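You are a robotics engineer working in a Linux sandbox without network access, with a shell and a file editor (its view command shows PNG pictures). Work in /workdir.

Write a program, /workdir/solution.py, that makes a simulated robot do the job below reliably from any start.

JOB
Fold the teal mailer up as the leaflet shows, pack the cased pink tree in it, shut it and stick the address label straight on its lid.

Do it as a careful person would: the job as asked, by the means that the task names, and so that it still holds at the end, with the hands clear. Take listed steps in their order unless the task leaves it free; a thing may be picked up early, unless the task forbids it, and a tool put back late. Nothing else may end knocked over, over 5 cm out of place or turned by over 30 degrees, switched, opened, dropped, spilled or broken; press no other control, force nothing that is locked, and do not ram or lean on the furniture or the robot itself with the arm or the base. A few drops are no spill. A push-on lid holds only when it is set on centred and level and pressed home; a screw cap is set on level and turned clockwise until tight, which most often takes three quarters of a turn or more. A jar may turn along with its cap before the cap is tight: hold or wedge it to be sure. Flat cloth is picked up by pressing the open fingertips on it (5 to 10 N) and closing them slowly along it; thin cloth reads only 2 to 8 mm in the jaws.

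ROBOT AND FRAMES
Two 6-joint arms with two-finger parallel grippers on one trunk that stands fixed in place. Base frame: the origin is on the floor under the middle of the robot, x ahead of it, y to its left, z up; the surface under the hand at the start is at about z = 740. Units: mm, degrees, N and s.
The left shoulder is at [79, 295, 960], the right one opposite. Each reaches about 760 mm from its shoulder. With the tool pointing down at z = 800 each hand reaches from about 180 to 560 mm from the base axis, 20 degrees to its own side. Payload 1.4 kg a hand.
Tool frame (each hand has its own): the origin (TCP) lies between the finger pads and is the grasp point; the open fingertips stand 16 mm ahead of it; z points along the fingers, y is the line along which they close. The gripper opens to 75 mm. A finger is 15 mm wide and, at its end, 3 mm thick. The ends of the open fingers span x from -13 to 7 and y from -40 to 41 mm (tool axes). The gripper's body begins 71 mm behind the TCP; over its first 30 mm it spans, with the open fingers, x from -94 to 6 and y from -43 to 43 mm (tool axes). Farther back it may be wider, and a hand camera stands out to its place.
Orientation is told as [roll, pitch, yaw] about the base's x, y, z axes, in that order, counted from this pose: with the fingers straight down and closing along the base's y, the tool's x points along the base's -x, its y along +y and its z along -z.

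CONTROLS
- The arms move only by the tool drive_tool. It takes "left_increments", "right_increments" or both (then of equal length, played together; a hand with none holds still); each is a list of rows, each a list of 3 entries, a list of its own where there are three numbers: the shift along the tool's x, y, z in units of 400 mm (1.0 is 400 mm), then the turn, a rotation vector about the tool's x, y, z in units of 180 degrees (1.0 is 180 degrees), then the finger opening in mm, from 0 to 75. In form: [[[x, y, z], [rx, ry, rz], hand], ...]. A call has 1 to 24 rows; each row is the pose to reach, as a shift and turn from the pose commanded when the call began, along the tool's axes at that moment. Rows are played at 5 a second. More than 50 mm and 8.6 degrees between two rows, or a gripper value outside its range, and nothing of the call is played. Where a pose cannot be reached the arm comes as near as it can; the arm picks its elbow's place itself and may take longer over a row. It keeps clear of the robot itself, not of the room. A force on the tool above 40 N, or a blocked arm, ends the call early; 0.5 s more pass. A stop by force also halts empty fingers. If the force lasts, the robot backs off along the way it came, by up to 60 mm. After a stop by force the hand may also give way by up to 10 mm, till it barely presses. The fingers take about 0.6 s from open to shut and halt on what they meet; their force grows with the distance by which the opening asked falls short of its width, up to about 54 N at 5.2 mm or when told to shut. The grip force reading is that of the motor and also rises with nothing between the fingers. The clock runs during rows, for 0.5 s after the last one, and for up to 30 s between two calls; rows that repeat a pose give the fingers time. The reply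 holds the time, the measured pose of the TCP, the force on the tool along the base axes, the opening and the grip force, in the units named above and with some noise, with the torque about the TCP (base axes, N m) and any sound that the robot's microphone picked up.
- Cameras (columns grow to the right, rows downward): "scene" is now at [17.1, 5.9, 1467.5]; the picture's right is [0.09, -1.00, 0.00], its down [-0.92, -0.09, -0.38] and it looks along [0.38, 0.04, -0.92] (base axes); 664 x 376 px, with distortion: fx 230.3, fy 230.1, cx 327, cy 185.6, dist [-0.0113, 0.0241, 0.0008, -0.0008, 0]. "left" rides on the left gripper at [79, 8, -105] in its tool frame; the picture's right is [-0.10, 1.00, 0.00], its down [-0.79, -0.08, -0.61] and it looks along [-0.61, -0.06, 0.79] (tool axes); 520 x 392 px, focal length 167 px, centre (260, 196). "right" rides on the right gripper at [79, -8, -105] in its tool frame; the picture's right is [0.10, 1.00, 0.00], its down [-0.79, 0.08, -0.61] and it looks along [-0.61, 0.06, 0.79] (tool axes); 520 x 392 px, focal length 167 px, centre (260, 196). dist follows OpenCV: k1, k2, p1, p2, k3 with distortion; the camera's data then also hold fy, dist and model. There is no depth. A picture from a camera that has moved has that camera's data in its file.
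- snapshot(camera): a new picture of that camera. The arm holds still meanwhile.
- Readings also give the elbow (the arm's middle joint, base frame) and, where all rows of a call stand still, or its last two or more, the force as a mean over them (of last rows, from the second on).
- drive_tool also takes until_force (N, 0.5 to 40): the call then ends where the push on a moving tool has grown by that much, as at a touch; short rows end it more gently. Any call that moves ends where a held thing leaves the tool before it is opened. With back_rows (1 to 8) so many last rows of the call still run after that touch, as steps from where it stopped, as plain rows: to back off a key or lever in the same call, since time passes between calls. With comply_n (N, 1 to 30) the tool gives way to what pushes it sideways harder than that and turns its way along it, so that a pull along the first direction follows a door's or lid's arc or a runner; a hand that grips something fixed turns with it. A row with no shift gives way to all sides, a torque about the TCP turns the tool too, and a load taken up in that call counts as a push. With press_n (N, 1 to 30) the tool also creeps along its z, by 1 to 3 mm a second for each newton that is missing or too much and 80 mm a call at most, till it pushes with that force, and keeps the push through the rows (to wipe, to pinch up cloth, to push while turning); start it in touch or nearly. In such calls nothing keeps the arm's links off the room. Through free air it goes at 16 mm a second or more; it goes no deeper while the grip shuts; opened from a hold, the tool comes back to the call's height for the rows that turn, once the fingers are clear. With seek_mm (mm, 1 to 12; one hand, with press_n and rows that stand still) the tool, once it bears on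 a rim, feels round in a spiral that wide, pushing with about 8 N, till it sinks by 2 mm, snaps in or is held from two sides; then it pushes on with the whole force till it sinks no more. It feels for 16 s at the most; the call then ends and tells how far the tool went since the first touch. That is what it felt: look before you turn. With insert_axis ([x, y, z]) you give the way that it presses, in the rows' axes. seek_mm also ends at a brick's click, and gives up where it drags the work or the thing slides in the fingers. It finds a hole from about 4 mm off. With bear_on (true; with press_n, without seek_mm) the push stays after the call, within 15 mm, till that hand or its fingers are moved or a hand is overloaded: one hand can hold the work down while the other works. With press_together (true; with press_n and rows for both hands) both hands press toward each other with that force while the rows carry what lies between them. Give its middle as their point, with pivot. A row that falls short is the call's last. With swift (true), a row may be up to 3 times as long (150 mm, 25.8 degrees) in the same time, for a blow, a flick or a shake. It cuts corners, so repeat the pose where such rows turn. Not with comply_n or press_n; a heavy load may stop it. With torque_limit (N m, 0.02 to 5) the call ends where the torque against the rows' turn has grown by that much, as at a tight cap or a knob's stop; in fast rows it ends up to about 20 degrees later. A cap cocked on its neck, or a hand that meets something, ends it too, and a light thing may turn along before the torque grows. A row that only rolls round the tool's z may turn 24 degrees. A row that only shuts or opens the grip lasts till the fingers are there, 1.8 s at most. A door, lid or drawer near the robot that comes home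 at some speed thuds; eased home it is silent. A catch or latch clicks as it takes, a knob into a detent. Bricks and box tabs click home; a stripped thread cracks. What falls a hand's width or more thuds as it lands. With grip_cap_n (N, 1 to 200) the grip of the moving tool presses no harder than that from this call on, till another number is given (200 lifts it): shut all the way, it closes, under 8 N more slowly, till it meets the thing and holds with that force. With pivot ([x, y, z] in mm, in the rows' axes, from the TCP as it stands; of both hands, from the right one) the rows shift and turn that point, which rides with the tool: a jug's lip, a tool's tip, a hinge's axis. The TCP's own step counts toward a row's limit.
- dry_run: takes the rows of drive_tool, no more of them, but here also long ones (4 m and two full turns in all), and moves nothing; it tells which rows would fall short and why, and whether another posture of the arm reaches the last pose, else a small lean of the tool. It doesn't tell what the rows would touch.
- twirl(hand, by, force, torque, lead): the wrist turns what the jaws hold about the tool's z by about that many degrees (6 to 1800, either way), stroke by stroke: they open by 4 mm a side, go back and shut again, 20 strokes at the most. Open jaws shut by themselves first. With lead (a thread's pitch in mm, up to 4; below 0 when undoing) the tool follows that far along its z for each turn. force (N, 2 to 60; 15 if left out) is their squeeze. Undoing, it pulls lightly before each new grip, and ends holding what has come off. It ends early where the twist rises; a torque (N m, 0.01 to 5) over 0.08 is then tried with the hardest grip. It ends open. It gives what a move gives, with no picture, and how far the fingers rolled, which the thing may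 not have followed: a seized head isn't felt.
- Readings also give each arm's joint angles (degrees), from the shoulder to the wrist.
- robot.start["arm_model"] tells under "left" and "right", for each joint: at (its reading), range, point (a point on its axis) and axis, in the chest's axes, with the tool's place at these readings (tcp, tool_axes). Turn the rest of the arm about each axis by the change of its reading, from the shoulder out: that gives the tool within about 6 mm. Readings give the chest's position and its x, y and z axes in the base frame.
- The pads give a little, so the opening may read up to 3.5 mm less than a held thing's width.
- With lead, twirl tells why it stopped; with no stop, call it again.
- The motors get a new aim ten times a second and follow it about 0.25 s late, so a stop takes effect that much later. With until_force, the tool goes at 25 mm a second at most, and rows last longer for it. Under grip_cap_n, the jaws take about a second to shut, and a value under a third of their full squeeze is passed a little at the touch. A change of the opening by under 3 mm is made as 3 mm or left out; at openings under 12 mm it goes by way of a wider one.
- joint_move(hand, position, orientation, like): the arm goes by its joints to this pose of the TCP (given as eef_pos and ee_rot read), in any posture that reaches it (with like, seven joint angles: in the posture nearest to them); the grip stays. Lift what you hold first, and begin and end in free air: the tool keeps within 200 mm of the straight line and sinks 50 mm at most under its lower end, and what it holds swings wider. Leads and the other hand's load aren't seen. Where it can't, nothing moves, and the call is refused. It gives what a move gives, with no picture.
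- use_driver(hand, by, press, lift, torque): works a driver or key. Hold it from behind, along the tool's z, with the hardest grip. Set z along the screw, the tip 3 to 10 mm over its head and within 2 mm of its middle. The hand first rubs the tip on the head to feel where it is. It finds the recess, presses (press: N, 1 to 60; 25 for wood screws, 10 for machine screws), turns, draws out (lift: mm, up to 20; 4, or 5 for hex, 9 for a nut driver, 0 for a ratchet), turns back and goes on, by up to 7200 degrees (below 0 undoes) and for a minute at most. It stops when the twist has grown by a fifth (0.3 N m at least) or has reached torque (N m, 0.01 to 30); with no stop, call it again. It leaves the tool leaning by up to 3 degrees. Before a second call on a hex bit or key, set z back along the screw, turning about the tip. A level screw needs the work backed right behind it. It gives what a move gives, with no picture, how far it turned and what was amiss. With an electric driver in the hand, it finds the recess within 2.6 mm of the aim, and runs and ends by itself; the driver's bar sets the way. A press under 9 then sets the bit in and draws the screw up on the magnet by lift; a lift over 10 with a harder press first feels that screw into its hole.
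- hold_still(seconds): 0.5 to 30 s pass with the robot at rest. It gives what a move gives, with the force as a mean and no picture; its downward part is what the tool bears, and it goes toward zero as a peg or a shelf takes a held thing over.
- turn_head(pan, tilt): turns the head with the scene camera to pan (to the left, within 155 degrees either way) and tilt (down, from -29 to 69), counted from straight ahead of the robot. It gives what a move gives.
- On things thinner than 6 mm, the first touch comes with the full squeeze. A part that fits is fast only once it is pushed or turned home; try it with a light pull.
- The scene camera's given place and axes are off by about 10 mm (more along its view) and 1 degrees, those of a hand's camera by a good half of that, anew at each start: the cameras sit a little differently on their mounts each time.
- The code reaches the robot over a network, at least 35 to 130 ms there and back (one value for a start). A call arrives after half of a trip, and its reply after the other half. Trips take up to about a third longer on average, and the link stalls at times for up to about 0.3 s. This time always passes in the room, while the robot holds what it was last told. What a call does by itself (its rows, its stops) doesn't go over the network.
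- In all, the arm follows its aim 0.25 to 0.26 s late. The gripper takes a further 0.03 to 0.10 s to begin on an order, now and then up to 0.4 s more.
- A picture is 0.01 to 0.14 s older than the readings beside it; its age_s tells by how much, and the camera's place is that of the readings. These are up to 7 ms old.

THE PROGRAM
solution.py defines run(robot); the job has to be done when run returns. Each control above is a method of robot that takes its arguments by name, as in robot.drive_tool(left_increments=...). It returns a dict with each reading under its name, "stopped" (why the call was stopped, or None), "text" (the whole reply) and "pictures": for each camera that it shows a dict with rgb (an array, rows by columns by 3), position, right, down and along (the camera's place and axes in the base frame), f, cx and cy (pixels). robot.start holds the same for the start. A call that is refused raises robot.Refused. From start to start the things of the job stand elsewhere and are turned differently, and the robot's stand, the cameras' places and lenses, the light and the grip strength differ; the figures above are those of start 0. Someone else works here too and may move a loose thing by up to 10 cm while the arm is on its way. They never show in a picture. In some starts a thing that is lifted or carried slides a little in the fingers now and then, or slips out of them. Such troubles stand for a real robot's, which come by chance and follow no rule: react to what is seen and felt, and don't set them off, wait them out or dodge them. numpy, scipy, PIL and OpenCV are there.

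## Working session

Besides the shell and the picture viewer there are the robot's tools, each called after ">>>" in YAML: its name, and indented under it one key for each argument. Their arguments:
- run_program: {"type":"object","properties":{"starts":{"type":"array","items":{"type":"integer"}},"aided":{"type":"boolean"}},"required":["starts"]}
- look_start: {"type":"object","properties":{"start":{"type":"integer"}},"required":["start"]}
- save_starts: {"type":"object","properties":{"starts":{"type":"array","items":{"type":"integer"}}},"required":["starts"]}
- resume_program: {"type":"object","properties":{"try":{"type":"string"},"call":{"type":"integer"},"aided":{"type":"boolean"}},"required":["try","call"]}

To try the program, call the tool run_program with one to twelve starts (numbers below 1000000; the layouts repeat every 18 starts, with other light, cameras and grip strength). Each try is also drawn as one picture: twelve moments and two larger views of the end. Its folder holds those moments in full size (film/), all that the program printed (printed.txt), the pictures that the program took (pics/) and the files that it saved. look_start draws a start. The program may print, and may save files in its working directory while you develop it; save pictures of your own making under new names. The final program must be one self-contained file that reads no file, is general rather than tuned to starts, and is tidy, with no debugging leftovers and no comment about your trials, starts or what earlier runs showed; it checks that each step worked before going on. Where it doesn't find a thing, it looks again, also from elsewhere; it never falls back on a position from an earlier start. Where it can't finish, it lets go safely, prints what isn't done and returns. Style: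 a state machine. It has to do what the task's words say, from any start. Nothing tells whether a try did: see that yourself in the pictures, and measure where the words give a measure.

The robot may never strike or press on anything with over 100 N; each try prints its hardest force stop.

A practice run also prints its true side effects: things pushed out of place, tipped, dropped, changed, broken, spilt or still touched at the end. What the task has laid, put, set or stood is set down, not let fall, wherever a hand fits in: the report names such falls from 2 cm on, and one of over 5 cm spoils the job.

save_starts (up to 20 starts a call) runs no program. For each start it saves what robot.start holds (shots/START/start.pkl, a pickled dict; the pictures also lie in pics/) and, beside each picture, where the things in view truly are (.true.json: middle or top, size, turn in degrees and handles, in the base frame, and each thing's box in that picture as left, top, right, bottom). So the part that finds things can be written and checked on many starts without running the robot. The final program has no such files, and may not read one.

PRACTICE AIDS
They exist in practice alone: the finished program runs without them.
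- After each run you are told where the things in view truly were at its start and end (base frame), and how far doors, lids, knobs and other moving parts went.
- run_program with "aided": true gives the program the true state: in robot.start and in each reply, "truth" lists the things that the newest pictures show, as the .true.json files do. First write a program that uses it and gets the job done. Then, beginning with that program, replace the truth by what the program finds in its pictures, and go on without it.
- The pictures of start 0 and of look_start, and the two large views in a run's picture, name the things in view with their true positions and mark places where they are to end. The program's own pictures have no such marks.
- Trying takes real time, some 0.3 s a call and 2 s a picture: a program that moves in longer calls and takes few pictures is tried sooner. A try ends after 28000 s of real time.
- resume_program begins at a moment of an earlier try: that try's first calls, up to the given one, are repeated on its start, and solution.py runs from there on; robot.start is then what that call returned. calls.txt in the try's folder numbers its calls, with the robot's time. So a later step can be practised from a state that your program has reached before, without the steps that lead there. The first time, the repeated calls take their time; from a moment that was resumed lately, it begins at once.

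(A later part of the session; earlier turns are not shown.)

```bash
cd /workdir; wc -l src/*; cat src/l_job.py
```

```text
      0 src/__pycache__
    237 src/a_geom.py
    102 src/b_mailer.py
    312 src/c_sight.py
    100 src/d_belief.py
    193 src/dd_room.py
    368 src/e_body.py
    227 src/f_plan.py
    313 src/g_paths.py
    369 src/h_hands.py
      7 src/head.txt
    134 src/i_case.py
    213 src/j_mover.py
    103 src/k_label.py
    341 src/l_job.py
   3019 total
from collections import Counter
from functools import partial
from k_label import *

# ---------------------------------------------------------------------------
# The state machine
# ---------------------------------------------------------------------------

SHUT = {'lid': 90.5, 'back': 90.5, 'tuck': 89, 'left wing': 89, 'right wing': 89}


def on_side(side, angles):
    """Crease angles that are written for the left side, by their names on this one."""
    return {PANELS[SAME_SIDE[side][INDEX[name]]].name: angle for name, angle in angles.items()}


class State:
    """A state's work tells whether it has succeeded; then the next state follows. Otherwise the machine stays,
    or goes back to do the states named in `redo` once more, until the state's tries are used up. It also goes
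    back to a fold that the state `needs`, if that has come undone."""

    def __init__(self, name, work, tries=12, redo=(), needs=(), optional=False):
        self.name, self.work, self.tries = name, work, tries
        self.redo, self.needs, self.optional = redo, needs, optional


class Fold(State):
    """A hand acts along a path until the first crease of those that it leaves bent has come far enough (a second
    figure is for the sum of the first two). Firm creases stay as they are from then on. With `loose`, the act itself
    tightens a hold that moves a wall."""

    def __init__(self, name, makers, act, leaves, enough, side=None, holds=(), firm=False, loose=False, **more):
        super().__init__(name, self.fold, **more)
        self.makers, self.act, self.leaves, self.enough = makers, act, leaves, np.ravel(enough)
        self.sides, self.holds, self.firm, self.loose = [side] if side else list(SIDE), holds, firm, loose

    def outcome(self, side=None):
        return on_side(side or self.sides[0], self.leaves)

    def reached(self, folds):
        return all(np.cumsum([folds[INDEX[name]] for name in self.outcome()])[:len(self.enough)] >= self.enough)

    def options(self, folds):
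        paths = [(side, make(folds[SAME_SIDE[side]])) for side in self.sides for make in self.makers]
        return [Option(side, side, path, folds, self.holds_for(folds)) for side, path in paths if path]

    def holds_for(self, folds):
        return self.holds

    def fold(self, job):
        belief = job.belief
        if self.reached(belief.folds) and self.name not in job.redo:
            return True
        job.redo.discard(self.name)
        plan = job.arrange(lambda: self.options(belief.folds), job.outlook())
        hoped = self.outcome(plan.side)
        before = {name: belief.fold(name) for name in hoped}
        bends = plan.path.folds.max(0)[SAME_SIDE[plan.side]]
        sprung = {name: max(before[name], rest_angle(bends[INDEX[name]])) for name in hoped}
        if not self.firm:
            crease = PANELS[SAME_SIDE[plan.side][plan.path.crease]].name
            hoped[crease] = min(hoped[crease], sprung[crease])
        job.doubts = [before, {name: (before[name] + hoped[name]) / 2 for name in hoped}, sprung, hoped]
        if plan.holder:
            job.hold(plan.holder, self.loose and not belief.locked[plan.holder.path.crease])
        with job.trying(plan):
            felt = self.act(job, plan)
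        for name, angle in (sprung if felt is False else hoped).items():
            belief.expect_fold(name, angle, 1 if felt else 6)
        belief.expect_box(job.drift(plan.holder) @ belief.box if plan.holder else None, 2, 1.2)
        guesses = [] if felt else job.doubts[:3] + job.doubts[3:] * (felt is False)
        seen = job.look(plan.hand, guesses=guesses).good
        if plan.holder:
            with suppress(Trouble):
                job.park(plan.hand)
            job.leave(plan.holder)
        if self.firm and felt is None and not seen:
            job.review(guesses)
        if self.firm and felt is not False and self.reached(belief.folds):
            guesses = []
            for name, angle in hoped.items():
                belief.lock_fold(name, angle)
        job.review(guesses)
        job.doubts = []
        return self.reached(belief.folds)


class EarFold(Fold):
    def reached(self, folds):
        """An ear that is out keeps its side flat, so behind a raised side it is in, whether it is seen or not."""
        outer, top = (folds[INDEX[f'{self.sides[0]} {name}']] for name in ('outer', 'top'))
        return super().reached(folds) or outer > 15 and top > 20


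class LidFold(Fold):
    def holds_for(self, folds):
        """Drawing the flap of a half-shut lid in would shove the mailer away."""
        return [rim_hold] if folds[INDEX['lid']] > 30 else []


class Job(Labeller):
    def __init__(self, robot):
        super().__init__(robot)
        self.index, self.failures, self.doubts, self.redo = 0, Counter(), [], set()

    def run(self):
        while self.index < len(STATES):
            state = STATES[self.index]
            undone = [i for i, fold in enumerate(STATES)
                      if fold.name in state.needs and not fold.reached(self.belief.folds)]
            try:
                worked = not undone and state.work(self)
            except Trouble as trouble:
                print(f'{state.name}: {trouble}')
                worked = False
                self.recover()
            if not worked:
                self.failures[state.name] += 1
                self.mishaps.append(spot(self.belief.box))
            spent = self.failures[state.name] >= state.tries
            if worked or spent and state.optional:
                self.index, self.shunned, self.mishaps = self.index + 1, [], []
            elif spent:
                print('Not done:', '; '.join(state.name for state in STATES[self.index:]))
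                return
            elif undone:
                self.index = undone[0]
            elif state.redo:
                self.index, self.redo = [state.name for state in STATES].index(state.redo[0]), set(state.redo)
        print('The mailer is folded, packed, shut and labelled.')

    def recover(self):
        """Let go, first with the hand that presses less, and see how things stand."""
        for hand in sorted(SIDE, key=lambda hand: -self.arms[hand].force[2]):
            self.back_off(hand)
            with suppress(Trouble):
                self.park(hand)
        self.belief.expect_box(None, 6, 4)
        with suppress(Trouble):
            self.review(self.doubts)
        self.doubts = []

    def outlook(self):
        """The options of the next few folds, for the creases as they will then stand."""
        folds = self.belief.folds
        for i, state in enumerate(STATES[self.index:self.index + 6]):
            if isinstance(state, Fold) and not state.reached(folds):
                if i:
                    yield state.options(folds)
                folds = creased(folds, **state.outcome())

    def mount_cameras(self):
        """Find where the hands' cameras sit."""
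        for hand, s in SIDE.items():
            arm, best = self.arms[hand], 0
            for y, pitch in ((250, -45), (150, -25), (330, -10)):
                if best < 0.8:
                    self.travel(hand, posed((420, s * y, 1020), pitch=pitch))
                    shots = []
                    for gap in (0, 40, 75):
                        self.grip(hand, gap)
                        shots.append((self.snapshot(hand), arm.opening))
                    mount, share = fit_mount(arm.given_mount, shots)
                    if share > best:
                        arm.mount, best = mount, share
            self.park(hand)
            if best < 0.5:
                return False
        return True

    def survey(self):
        """Find the mailer, and look at it from many sides, which shows how the arms truly stand."""
        view, camera = self.overview()
        self.room = Room(view, camera)
        self.belief.expect_box(find_mailer(view, camera, self.belief.folds, self.both_arms()), 8, 4)
        if not self.look(views={'scene': view}).good:
            return False
        middle = apply(self.belief.box, (30, 0, 0))
        for hand, s in SIDE.items():
            for x, y, z, yaw, pitch, roll in ((20, 60, 150, -20, -10, 0), (-20, 60, 110, -80, -15, 20),
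                                              (0, 30, 100, -80, -15, -25), (20, 40, 90, 30, -10, -20),
                                              (30, 0, 80, -20, -30, 25), (-40, 90, 90, -120, 0, 0)):
                poses = posed(middle + (x, s * y, z) + grid((0, 50, 100), (0, s * 70), (0, 40)), s * yaw, pitch, s * roll)
                q = self.belief.joints(hand, poses)
                fine = (joint_margin(q) > 5) & (self.clearance(hand, q, 75).min(-1) > 15)
                if fine.any():
                    self.travel(hand, poses[fine.argmax()], 75)
                    self.look(hand)
            self.park(hand)
        self.review()
        self.room = Room(*self.overview())
        for name in FINDERS:
            if getattr(self.room, name) is None:
                self.seek(name)
        return self.room.tree is not None and self.room.feeder is not None

    def clear_table(self):
        """Set the case aside, if that makes room for the work."""
        if self.room.tree is None and not self.seek('tree'):
            return False
        places = self.lay_bys()
        self.set_aside(places[self.remoteness(places) > self.remoteness(self.room.tree) + 50])
        return True

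    def seat_side(self, side):
        """A side that has closed without a click is pressed home."""
        outer = INDEX[f'{side} outer']
        if not self.clicked and not self.belief.locked[outer]:
            plan = self.arrange(lambda: [Option(hand, side, side_press(self.folds(side)), self.belief.folds)
                                         for hand in SIDE])
            with self.trying(plan):
                self.press_home(plan)
            self.belief.expect_box(None, 2, 1)
            self.review()
        if self.clicked:
            for name, angle in on_side(side, CLOSED_SIDE).items():
                self.belief.lock_fold(name, angle)
        self.clicked = False
        return self.belief.locked[outer]

    def packed(self):
        view, camera = self.overview()
        near = spot(self.belief.box @ PACKED) + grid(*2 * [np.arange(-24, 25, 8)], (-10, 0, 10, 170, 180, 190))
        return TREE_IN_MAILER.find(Tints(view), camera, near) is not None

    def pack(self):
        """A case that cannot be taken squarely and put in from where it lies is first brought to a handier place."""
        if not self.packed():
            if not self.seek('tree'):
                return False
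            if len(self.mishaps) % 2:
                places = self.lay_bys()
                self.set_aside(places[np.argsort(norm(places[:, :2, 3] - HANDY))])
            path = partial(case_path, target=PACKED, rolls=(0, -12, 12) + (len(self.mishaps) > 4) * (-25, 25))
            self.arrange(lambda: self.deliveries('tree', path, 2, self.belief.folds), self.outlook())
            self.move_case(self.belief.box @ PACKED)
            self.belief.expect_box(None, 2, 1)
            self.review()
        self.room.tree = None
        return self.packed()

    def line_up(self):
        """Once it is shut the mailer cannot be steered, so it has to lie well for the label too."""
        def jobs():
            shut = creased(self.belief.folds, **SHUT)
            return STATES[self.index + 1].options(self.belief.folds), self.deliveries('feeder', label_path, 5, shut)

        def fine():
            return all(self.cast(options, self.belief.box, -0.5) for options in jobs())

        if not fine():
            first, second = jobs()
            self.bring(self.best_spot(first, [second]))
        return fine()

    def label_on_lid(self):
        """The pose of the label on the lid, in the mailer's frame, or None."""
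        view, camera = self.overview()
        near = spot(self.belief.box @ STUCK) + grid(*2 * [np.arange(-32, 33, 8)], np.arange(-20, 21, 10))
        found = LABEL_ON_LID.find(Tints(view), camera, near)
        return None if found is None else shift(0, 0, WALL) @ inv(self.belief.box) @ found

    def fetch_label(self):
        if self.holds_label() or self.label_on_lid() is not None:
            return True
        seen = self.see_label() if self.room.feeder is not None else None
        if seen is None:
            self.seek('feeder')
            return False
        self.room.feeder = seen
        plan = self.errand('feeder', label_path, 5)
        if plan is None:
            self.park_both()
            plan = self.errand('feeder', label_path, 5)
        if plan is None:
            raise Trouble('no hand can bring the label')
        with self.trying(plan):
            self.take_label(plan)
        return self.holds_label()

    def stick_label(self):
        if self.holds_label():
            self.lay_label(self.carrier)
        return self.label_on_lid() is not None

    def smooth(self):
        folds, label = self.belief.folds, self.label_on_lid()
        if label is None:
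            return False
        plan = self.cast([Option(hand, 'left', dab_path(folds, label), folds) for hand in SIDE], self.belief.box, -2)
        if plan is None:
            raise Trouble('no hand can press on the label')
        with self.trying(plan):
            self.dab(plan)
        self.review()
        return self.label_on_lid() is not None


def back_rolls(last):
    """A maker for rolls of the back wall up to an angle, while that is a gain."""
    return lambda folds: back_roll(folds, last) if rest_angle(last) > folds[INDEX['back']] + 12 else None


ANY_HOLD = [partial(fingertip_hold, gap=gap) for gap in (64, 44, 0)] + [front_hold]
CLOSED_SIDE = {'left outer': 89.6, 'left top': 80, 'left inner': 100, 'left front ear': 89.5, 'left back ear': 89.5,
               'front': 89, 'back': 85.5}
WALLS = ('back', 'front')
EARS = {side: [f'fold in the {side} {wall} ear' for wall in WALLS] for side in SIDE}
STATES = [
    State('find where the cameras sit', Job.mount_cameras, tries=2),
    State('survey the table', Job.survey),
    State('make room', Job.clear_table, tries=3, optional=True),
    *[Fold(f'lift the {side} edge', [side_pinch], Job.pinch, {'left inner': 24}, 14, side) for side in SIDE],
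    Fold('crease the front wall', [front_pinch], Job.pinch, {'front': 40}, 31, holds=ANY_HOLD),
    Fold('raise the front wall', [partial(front_roll, last=last) for last in (148, 138)], Job.roll, {'front': 86}, 66,
         needs=['crease the front wall']),
    Fold('crease the back wall', [back_pinch], Job.pinch, {'back': 12}, 8, holds=ANY_HOLD),
    Fold('raise the back wall', [back_rolls(last) for last in (138, 126, 114)], partial(Job.roll, stiffness=3.4),
         {'back': 74, 'lid': 3, 'left wing': 5}, 52, holds=ANY_HOLD, needs=['crease the back wall']),
    *[EarFold(name, [partial(ear_poke, wall=wall)], partial(Job.poke, stiffness=1.7), {f'left {wall} ear': 79}, 66,
              side, ANY_HOLD) for side in SIDE for name, wall in zip(EARS[side], WALLS)],
    *[state for side in SIDE for state in (
        Fold(f'crease the top of the {side} side', [top_roll], Job.roll_top,
             {'left top': 52, 'left inner': 20, 'left outer': 24}, (20, 54), side, [front_hold], needs=EARS[side]),
        Fold(f'close the {side} side', [side_close], Job.close_side, CLOSED_SIDE, 78, side, [side_hold], firm=True,
             loose=True, needs=EARS[side]),
        State(f'press the {side} side home', partial(Job.seat_side, side=side), redo=[f'close the {side} side']))],
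    State('pack the tree', Job.pack),
    Fold('bend the tuck flap', [tuck_poke], partial(Job.poke, stiffness=3.5), {'tuck': 66}, 56, holds=[wing_hold]),
    *[Fold(f'bend the {side} wing', [wing_poke], partial(Job.poke, stiffness=3), {'left wing': 89}, 76, side,
           [tuck_hold], firm=True) for side in SIDE],
    State('line the mailer up', Job.line_up, tries=3, optional=True),
    LidFold('shut the lid', [lid_close], Job.close_lid, SHUT, 82, firm=True,
            redo=['bend the left wing', 'bend the right wing']),
    State('take the label', Job.fetch_label),
    State('lay the label on the lid', Job.stick_label, tries=4, redo=['take the label']),
    State('press the label down', Job.smooth)]


def run(robot):
    Job(robot).run()wc: src/__pycache__: Is a directory
```

```bash
cd /workdir; cat src/h_hands.py
```

```text
from g_paths import *

# ---------------------------------------------------------------------------
# Single actions of the hands
# ---------------------------------------------------------------------------

NOBODY = (np.array([[0, 0, 1e4]]), np.zeros(1))
LEVEL = np.array([1, 1, 0])
FOLLOWED = 0.8   # share of a dragging fingertip's way that the card follows


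def bending(angles):
    """The share of a full bend's moment that a crease takes on its way from the first of these angles."""
    return (np.maximum(angles - angles[0], 0) / (140 - angles[0])) ** 0.7


class Hands(Body):
    def folds(self, side):
        """The crease angles, with that side named left."""
        return self.belief.folds[SAME_SIDE[side]]

    def park(self, hand):
        """Take a hand out of the way. There, in free air, it shows whether its command is still known."""
        pose = posed((320, 420 * SIDE[hand], 1000), -25 * SIDE[hand], -20)
        for _ in range(2):
            if norm((self.aim(hand) - pose)[:3, 3]) > 10:
                self.travel(hand, pose)
            if abs(self.arms[hand].goal - self.arms[hand].q).max() > 1.5:
                self.arms[hand].adopt()

    def park_both(self):
        """One arm may be in the other's way."""
        with suppress(Trouble):
            self.park('left')
        self.park('right')
        self.park('left')

    @contextmanager
    def trying(self, plan):
        """A way of turning the hand that runs into trouble is shunned afterwards."""
        try:
            yield
        except Trouble:
            self.shunned.append(plan.local[1])
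            raise

    def approach(self, plan, within=1.0):
        """Go to the first pose of a plan, and look from there to place the hand exactly."""
        self.travel(plan.hand, plan.poses[0], plan.path.gaps[0])
        if not self.look(plan.hand).good and not self.look('scene').good:
            raise Trouble('the mailer is not as it should be')
        self.arms[plan.hand].contact = plan.contact
        plan.refresh()
        self.settle(plan.hand, plan.poses[0], within)

    def follow(self, plan, first, last, gap=None, **options):
        gap = plan.path.gaps[first:last] if gap is None else gap
        return self.go(plan.hand, plan.poses[first:last], gap, **options)

    def bear(self, hand, newtons):
        self.go(hand, self.aim(hand), force=pressing(newtons), rest=1)

    def withdraw(self, hand, distance=30):
        self.go(hand, self.aim(hand) @ shift(0, 0, -distance))

    def hold(self, plan, loose=False):
        """Hold the mailer, by a grip on its card or with the fingertips."""
        if np.ptp(plan.path.gaps):
            self.take_card(plan)
        else:
            self.approach(plan, 4)
        if not loose:
            self.tighten(plan)

    def tighten(self, plan):
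        if np.ptp(plan.path.gaps):
            self.follow(plan, 2, 3, gap=0, pace=8, turn=3)
            self.expect_wall(plan, -1, 2)
        else:
            self.follow(plan, 1, 2, pace=8)
        self.bear(plan.hand, plan.path.press)
        plan.place = self.tool(plan.hand)

    def leave(self, plan):
        """End a hold."""
        if np.ptp(plan.path.gaps):
            self.release(plan)
            self.expect_wall(plan, 0, 5)
        else:
            self.let_go(plan.hand)

    def expect_wall(self, plan, stage, sigma):
        """A wall that a hold brings upright stands as at a stage of it."""
        wall = plan.path.crease
        if not self.belief.locked[wall]:
            self.belief.expect_fold(PANELS[wall].name, plan.path.folds[stage, wall], sigma)

    def back_off(self, hand):
        """Whatever a hand was doing at the card, take its push off, open it and draw it back."""
        arm = self.arms[hand]
        if self.clearance(hand, arm.q, arm.opening)[:2].min() < 15:
            with suppress(Trouble):
                self.go(hand, self.tool(hand), sliding=True)
                gaps = arm.opening + (arm.opening > 1) * np.array([6, 24, 24])
                self.grip(hand, gaps[0], rest=2, grip_cap_n=200)
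                self.go(hand, self.aim(hand) @ shift(0, 0, np.array([-7, -18, -45])), gaps, sliding=True, pace=6)

    def lag(self, hand, direction):
        """How far the tool trails its aim along a direction, and the push that would make up for it."""
        arm = self.arms[hand]
        lag = (apply(self.aim(hand), arm.contact) - apply(self.tool(hand), arm.contact)) @ direction
        lever = levers(hand, arm.q, apply(arm.measured, arm.contact)) @ direction
        return lag, lag / (1e3 * lever ** 2 @ (1 / STIFFNESS + np.radians(FLEX)))

    def braced(self, hand, poses, gap, force, holder, **options):
        """Move a tool. The hand on a holder's plan, if there is one, pushes back; where the mailer gives way
        all the same, the tool goes after it."""
        if not holder or holder.place is None:
            return self.go(hand, poses, gap, force, sliding=True, **options)
        stroke, other = Stroke(self.drift(holder) @ poses, gap, force), holder.hand
        brace = Stroke(len(stroke.poses) * [self.aim(other)],
                       force=pressing(holder.path.press) - holder.path.lever * LEVEL * force)
        self.move({other: brace, hand: stroke}, sliding=True, **options)

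    def drift(self, holder):
        """How the mailer has given way under the hand that holds it."""
        return shift(holder.path.lever * LEVEL * (apply(self.tool(holder.hand), PAD) - apply(holder.place, PAD)))

    def strive(self, hand, poses, gaps, pushes, limit=8.0, ways=None, holder=None, bias=0):
        """Follow poses against about these forces along the way; push more or less as the tool trails or leads."""
        arm, extra = self.arms[hand], 0.0
        if ways is None:
            ways = unit(np.diff(apply(np.concatenate([[self.aim(hand)], poses]), arm.contact), axis=0))
        steps = list(zip(poses, np.broadcast_to(gaps, len(poses)), np.broadcast_to(pushes, len(poses)), ways))
        for i, (pose, gap, push, way) in enumerate(steps):
            for _ in range(4):
                force = np.clip(push + extra, -1, limit)
                self.braced(hand, pose, gap, force * way + bias, holder, pace=10, turn=4, rest=1)
                lag, missing = self.lag(hand, way)
                extra = np.clip(extra + 0.8 * missing, -1 - push, limit - push)
                if lag < (4.5 if i < len(steps) - 1 else 1.2) or force == limit:
                    break
            if norm(apply(self.aim(hand), arm.contact) - apply(self.tool(hand), arm.contact)) > 30:
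                raise Trouble(f'the {hand} hand is caught')

    def drag(self, plans, boxes):
        """Slide the mailer through these poses under a fingertip of each hand. The tips slip a little,
        so each part of the way begins with a look."""
        for plan in plans:
            self.hold(plan)
        for i, box in enumerate([*boxes, boxes[-1], boxes[-1]]):
            start, strokes = self.belief.box, {}
            miss = spot(inv(start) @ box)
            tips = np.array([apply(self.tool(plan.hand), TIP) for plan in plans])
            for plan, way in zip(plans, (carry(box @ inv(start), tips) - tips) / FOLLOWED):
                pose = shift(way) @ nudge(vec(0, 0, 0, 0, 0, miss[2]), apply(self.aim(plan.hand), TIP))
                force = plan.path.press * (0.5 * way / max(norm(way), 8) - (0, 0, 1))
                strokes[plan.hand] = Stroke([self.aim(plan.hand), pose @ self.aim(plan.hand)], force=force)
            if (i >= len(boxes) and norm(miss * (1, 1, 2.5)) < 7
                    or not all(self.can_take(hand, s.poses[1], s.forces[1]) for hand, s in strokes.items())):
                break
            try:
                self.move(strokes, pace=10, turn=3, rest=1)
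            finally:
                moved = tips + FOLLOWED * (np.array([apply(self.tool(plan.hand), TIP) for plan in plans]) - tips)
                turn = wrap(atand(*(moved[1] - moved[0])[1::-1]) - atand(*(tips[1] - tips[0])[1::-1]))
                self.belief.expect_box(shift(moved.mean(0)) @ spin(0, 0, turn) @ shift(-tips.mean(0)) @ start, 4, 2.5)
            if not self.look('scene').good and not self.look(*SIDE).good:
                break
        for plan in plans:
            self.let_go(plan.hand)
        self.belief.expect_box(None, 2, 1)

    def let_go(self, hand, height=15):
        """Take the push off a fingertip where it is, and lift it."""
        here = self.tool(hand)
        self.go(hand, [here, shift(0, 0, height) @ here], rest=1)

    def take_card(self, plan):
        """Shut the fingers on the card at a plan's second pose."""
        self.approach(plan, 2)
        self.follow(plan, 1, 2, pace=10, rest=1)
        self.follow(plan, 1, 2, gap=12, sliding=True, grip_cap_n=45)
        self.follow(plan, 1, 2, gap=0, sliding=True, rest=4)
        if not 1 < self.arms[plan.hand].opening < 9:
            raise Trouble('the fingers have missed the card')

    def release(self, plan):
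        """Let go of the card, and draw the hand off it the way it came."""
        hand = plan.hand
        self.go(hand, self.tool(hand))
        self.grip(hand, plan.path.gaps[0], rest=2, grip_cap_n=200)
        self.go(hand, self.aim(hand) @ inv(plan.local[1]) @ plan.local[0])

    def steer(self, plan, boxes):
        """Slide the mailer through these poses by its front wall."""
        self.take_card(plan)
        hold = inv(self.belief.box) @ plan.poses[2]
        self.go(plan.hand, boxes @ hold, pace=15, turn=4, rest=1)
        self.settle(plan.hand)
        self.belief.expect_box(boxes[-1], 4, 3)
        self.release(plan)

    def pinch(self, plan):
        """Crease a flat panel, so that its edge stands off the table. The jaws close with a small, steady force."""
        hand, arm, path = plan.hand, self.arms[plan.hand], plan.path
        shove = (self.belief.box @ MIRROR[plan.side])[:3, :3] @ path.shove
        across = np.sign(shove @ plan.poses[3, :3, 1]) * plan.poses[:, :3, 1]
        forces = pressing(path.press) + norm(shove) * across
        self.approach(plan, 9)
        self.settle(hand, plan.poses[1])
        self.follow(plan, 2, 3)
        self.bear(hand, path.press)
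        self.grip(hand, path.gaps[-1], rest=4, grip_cap_n=7)
        self.braced(hand, plan.poses[3], None, forces[3], plan.holder)
        self.grip(hand, path.gaps[-1], rest=3, grip_cap_n=7 + 0.6 * norm(shove))
        for i in range(4, len(forces)):
            self.braced(hand, plan.poses[i], path.gaps[-1], forces[i], plan.holder, turn=2.5)
            if i < 7 and arm.opening < path.gaps[-1] + 1.5 and norm(shove) > 4:
                break
        else:
            self.wait(3)
        self.braced(hand, self.tool(hand), None, (0, 0, 0), plan.holder)
        self.grip(hand, 75, rest=1, grip_cap_n=200)
        self.go(hand, [shift(0, 0, 10) @ self.tool(hand), plan.poses[0]])

    def roll(self, plan, stiffness=0):
        """Take a panel between the fingers, bend it over, bring it back to its rest and let go.
        The stiffness is the force that a full bend takes at the plan's point of contact."""
        hand, angles = plan.hand, plan.path.folds[:, plan.path.crease]
        top = angles.argmax() + 1
        self.take_card(plan)
        if stiffness:
            self.strive(hand, plan.poses[2:top], 0, stiffness * bending(angles[2:top]))
        else:
            self.follow(plan, 2, top, gap=0, force=pressing(plan.path.press), pace=15, turn=4)
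        self.wait(10)
        self.follow(plan, top, -1, gap=0, pace=15, turn=4)
        self.grip(hand, plan.path.gaps[-1], grip_cap_n=200)
        self.follow(plan, -1, None)

    def poke(self, plan, stiffness):
        """Push a panel round with a fingertip, and ease it back."""
        holder, angles = plan.holder, plan.path.folds[:, plan.path.crease]
        ways = self.tangents(plan, PANELS[plan.path.crease].name)
        self.approach(plan, 2)
        self.strive(plan.hand, plan.poses[1:], 0, stiffness * bending(angles[1:]), 2 * stiffness, ways[1:], holder)
        self.wait(3)
        self.braced(plan.hand, plan.poses[angles > rest_angle(angles[-1]) - 15][::-1], 0, (0, 0, 0), holder, pace=10)
        self.withdraw(plan.hand, 35)

    def tangents(self, plan, crease):
        """For each stage, the way in which the end of a wall moves as it rises."""
        i = INDEX[crease]
        normals = np.array([folded(folds)[i, :3, 2] for folds in plan.path.folds])
        return normals @ (self.belief.box @ MIRROR[plan.side])[:3, :3].T

    def roll_top(self, plan):
        """The finger has to get all the way under the top, or the inner wall's crease takes the bend."""
        hand, ways = plan.hand, self.tangents(plan, 'left outer')
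        inward = -(self.belief.box @ MIRROR[plan.side])[:3, 1]
        self.approach(plan, 9)
        self.settle(hand, plan.poses[1])
        self.look(hand)
        self.follow(plan, 2, 4, pace=8)
        self.strive(hand, plan.poses[4:5], plan.path.gaps[4], 1, 7, [inward])
        if self.lag(hand, inward)[0] > 3.5:
            raise Trouble('the finger has not slid under the side')
        self.follow(plan, 5, 6, gap=0, rest=3, grip_cap_n=200)
        if not 1 < self.arms[hand].opening < 9:
            raise Trouble('the fingers have missed the side')
        self.follow(plan, 6, 10, gap=0, force=pressing(plan.path.press), pace=10, turn=4)
        self.wait(10)
        self.follow(plan, 10, 12, gap=0, pace=10, turn=4)
        self.strive(hand, plan.poses[12:15], 0, 1.5, 4, ways[12:15])
        self.follow(plan, 15, 16, gap=0, pace=10, turn=4)
        self.grip(hand, plan.path.gaps[-1])
        self.follow(plan, -1, None)

    def close_side(self, plan):
        """Tells if the tabs have clicked home. A wall that is brought upright sets its ear down on the side,
        which has to be steep by then, or it locks under the ear."""
        hand, gaps, ways = plan.hand, plan.path.gaps, self.tangents(plan, 'left outer')
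        inward, down, extra = ways[8], pressing(1), 0.0

        def reach(stage, gap, force, rest=2, **options):
            self.braced(hand, plan.poses[stage], gap, force, plan.holder, pace=8, turn=4, rest=rest, **options)

        self.approach(plan, 3)
        self.follow(plan, 1, 2, pace=10, rest=1)
        self.settle(hand, within=2)
        for i in (2, 3):
            self.follow(plan, i, i + 1, pace=8, rest=2)
        slopes, pushes = plan.path.folds[:, INDEX['left outer']], np.r_[5 * [0], 1.2, 3 * [1.8]]
        steep = np.clip(np.argmax(slopes > 52), 5, 7) + 1
        self.strive(hand, plan.poses[4:steep], 75, pushes[4:steep], 4, ways[4:steep], plan.holder)
        if plan.holder.place is None:
            self.tighten(plan.holder)
            self.belief.expect_fold(f'{plan.side} outer', slopes[steep - 1], 6)
            self.belief.expect_box(None, 6, 3.5, tilt=1.5)
            seen = self.look(hand).good or self.look('scene').good
            self.belief.expect_box()
            if not seen:
                raise Trouble('the mailer has slipped away')
        self.strive(hand, plan.poses[steep:9], 75, pushes[steep:], 4, ways[steep:9], plan.holder)
        for i, push in zip(range(8, 15), (0, 0, 0, 1, 2, 2.5, 2.5)):
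            for attempt in range(4):
                gap = gaps[i - 1] if attempt == 0 and i > 11 else gaps[i]
                reach(i, gap, (0.8 if push else 1.2) * inward + (push + extra) * down, grip_cap_n=25 if push else 12)
                lag, missing = self.lag(hand, down)
                extra = np.clip(extra + 0.8 * missing, -push - 3 * (i == 8), 8)
                if lag < 3 + 2 * (i < 11) and (lag > -5 or i > 8) and gap == gaps[i]:
                    break
            if lag > 14 or i < 12 and self.arms[hand].opening > gap + 11:
                raise Trouble('the side is jammed')
        for squeeze in (14, 10, 18):
            reach(15, 22, 2 * down)
            self.grip(hand, 0, rest=6, grip_cap_n=20)
            reach(16, 0, 0 * down, 4)
            if not self.clicked and self.arms[hand].opening < 13:
                self.grip(hand, 0, rest=4, grip_cap_n=squeeze)
                reach(17, 0, 16 * down)
                reach(18, 0, 19 * down, 3)
            self.go(hand, self.tool(hand), sliding=True)
            self.grip(hand, 22, rest=2, grip_cap_n=200)
            if self.clicked:
                break
        gap = 24 if self.clicked else 66
        self.braced(hand, [plan.poses[17], plan.poses[19], shift(0, 0, gap) @ plan.poses[19]], (24, gap, gap),
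                    (0, 0, 0), plan.holder, pace=10)
        return self.clicked

    def press_home(self, plan):
        """Press ever harder on a side whose tabs stand in their slots, until they click."""
        self.approach(plan)
        self.follow(plan, 1, 2, pace=8, rest=1)
        for share in (0.3, 0.6, 0.8, 1):
            if not self.clicked:
                self.bear(plan.hand, share * plan.path.press)
        self.let_go(plan.hand)

    def close_lid(self, plan):
        """A tuck flap that meets the front wall forces the hand out; the lid is then raised, and lowered again."""
        hand, gaps, ways, holder = plan.hand, plan.path.gaps, self.tangents(plan, 'lid'), plan.holder
        inward, extra = np.cross(ways, self.belief.box[:3, 1]), 0.0
        pushes = dict(zip(range(5, 10), (3.5, 2.8, 2, 1.2, 0.8)))
        self.approach(plan, 9)
        self.settle(hand, plan.poses[1])
        self.strive(hand, plan.poses[2:5], gaps[2:5], (2, 3.5, 4.5), 9, inward[2:5], holder)
        for deeper in (0, 3, 6):
            if deeper:
                self.braced(hand, plan.poses[8:4:-1], gaps[5], pushes[5] * inward[5], holder, pace=10)
            for i, push in pushes.items():
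                for _ in range(1 + (i == 8)):
                    self.strive(hand, shift(deeper * inward[i]) @ plan.poses[i:i + 1], gaps[i], 1.3, 5, ways[i:i + 1],
                                holder, (push + extra) * inward[i])
                    short, missing = self.lag(hand, inward[i])
                    extra = np.clip(extra + 0.8 * missing, 0, 4)
                    if short < 1.5:
                        break
            if short + self.lag(hand, ways[9])[0] < 6 + deeper:
                break
        for i in (10, 11):
            self.follow(plan, i, i + 1, force=2.5 * ways[i], sliding=True, pace=5, turn=4, rest=1)
        for share in (0.4, 1):
            self.follow(plan, 12, 13, force=pressing(share * plan.path.press), pace=5, rest=2)
        self.wait(10)
        self.follow(plan, 12, 13, rest=1)
        self.follow(plan, 13, None, pace=5)
```

```bash
cd /workdir; cat > w/mont.py <<'E'
import sys, cv2, numpy as np
run=sys.argv[1]; out=sys.argv[2]; names=sys.argv[3:]
ims=[]
for n in names:
    im=cv2.imread(f'/workdir/runs/{run}/pics/{n}.png')
    if 'scene' in n:
        im=im[60:300,170:500]; im=cv2.resize(im,(520,378),interpolation=cv2.INTER_CUBIC)
        im=cv2.copyMakeBorder(im,0,14,0,0,0)
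    cv2.putText(im,n,(4,18),0,0.6,(0,255,255),2)
    ims.append(im)
while len(ims)%3: ims.append(np.zeros_like(ims[0]))
cv2.imwrite(out,np.vstack([np.hstack(ims[i:i+3]) for i in range(0,len(ims),3)]))
E
python3 w/mont.py 121_start229 w/m1.png 778_scene 791_right 831_scene 837_scene 855_scene 863_scene 874_scene 880_scene 882_scene
```

```text
(no output)
```

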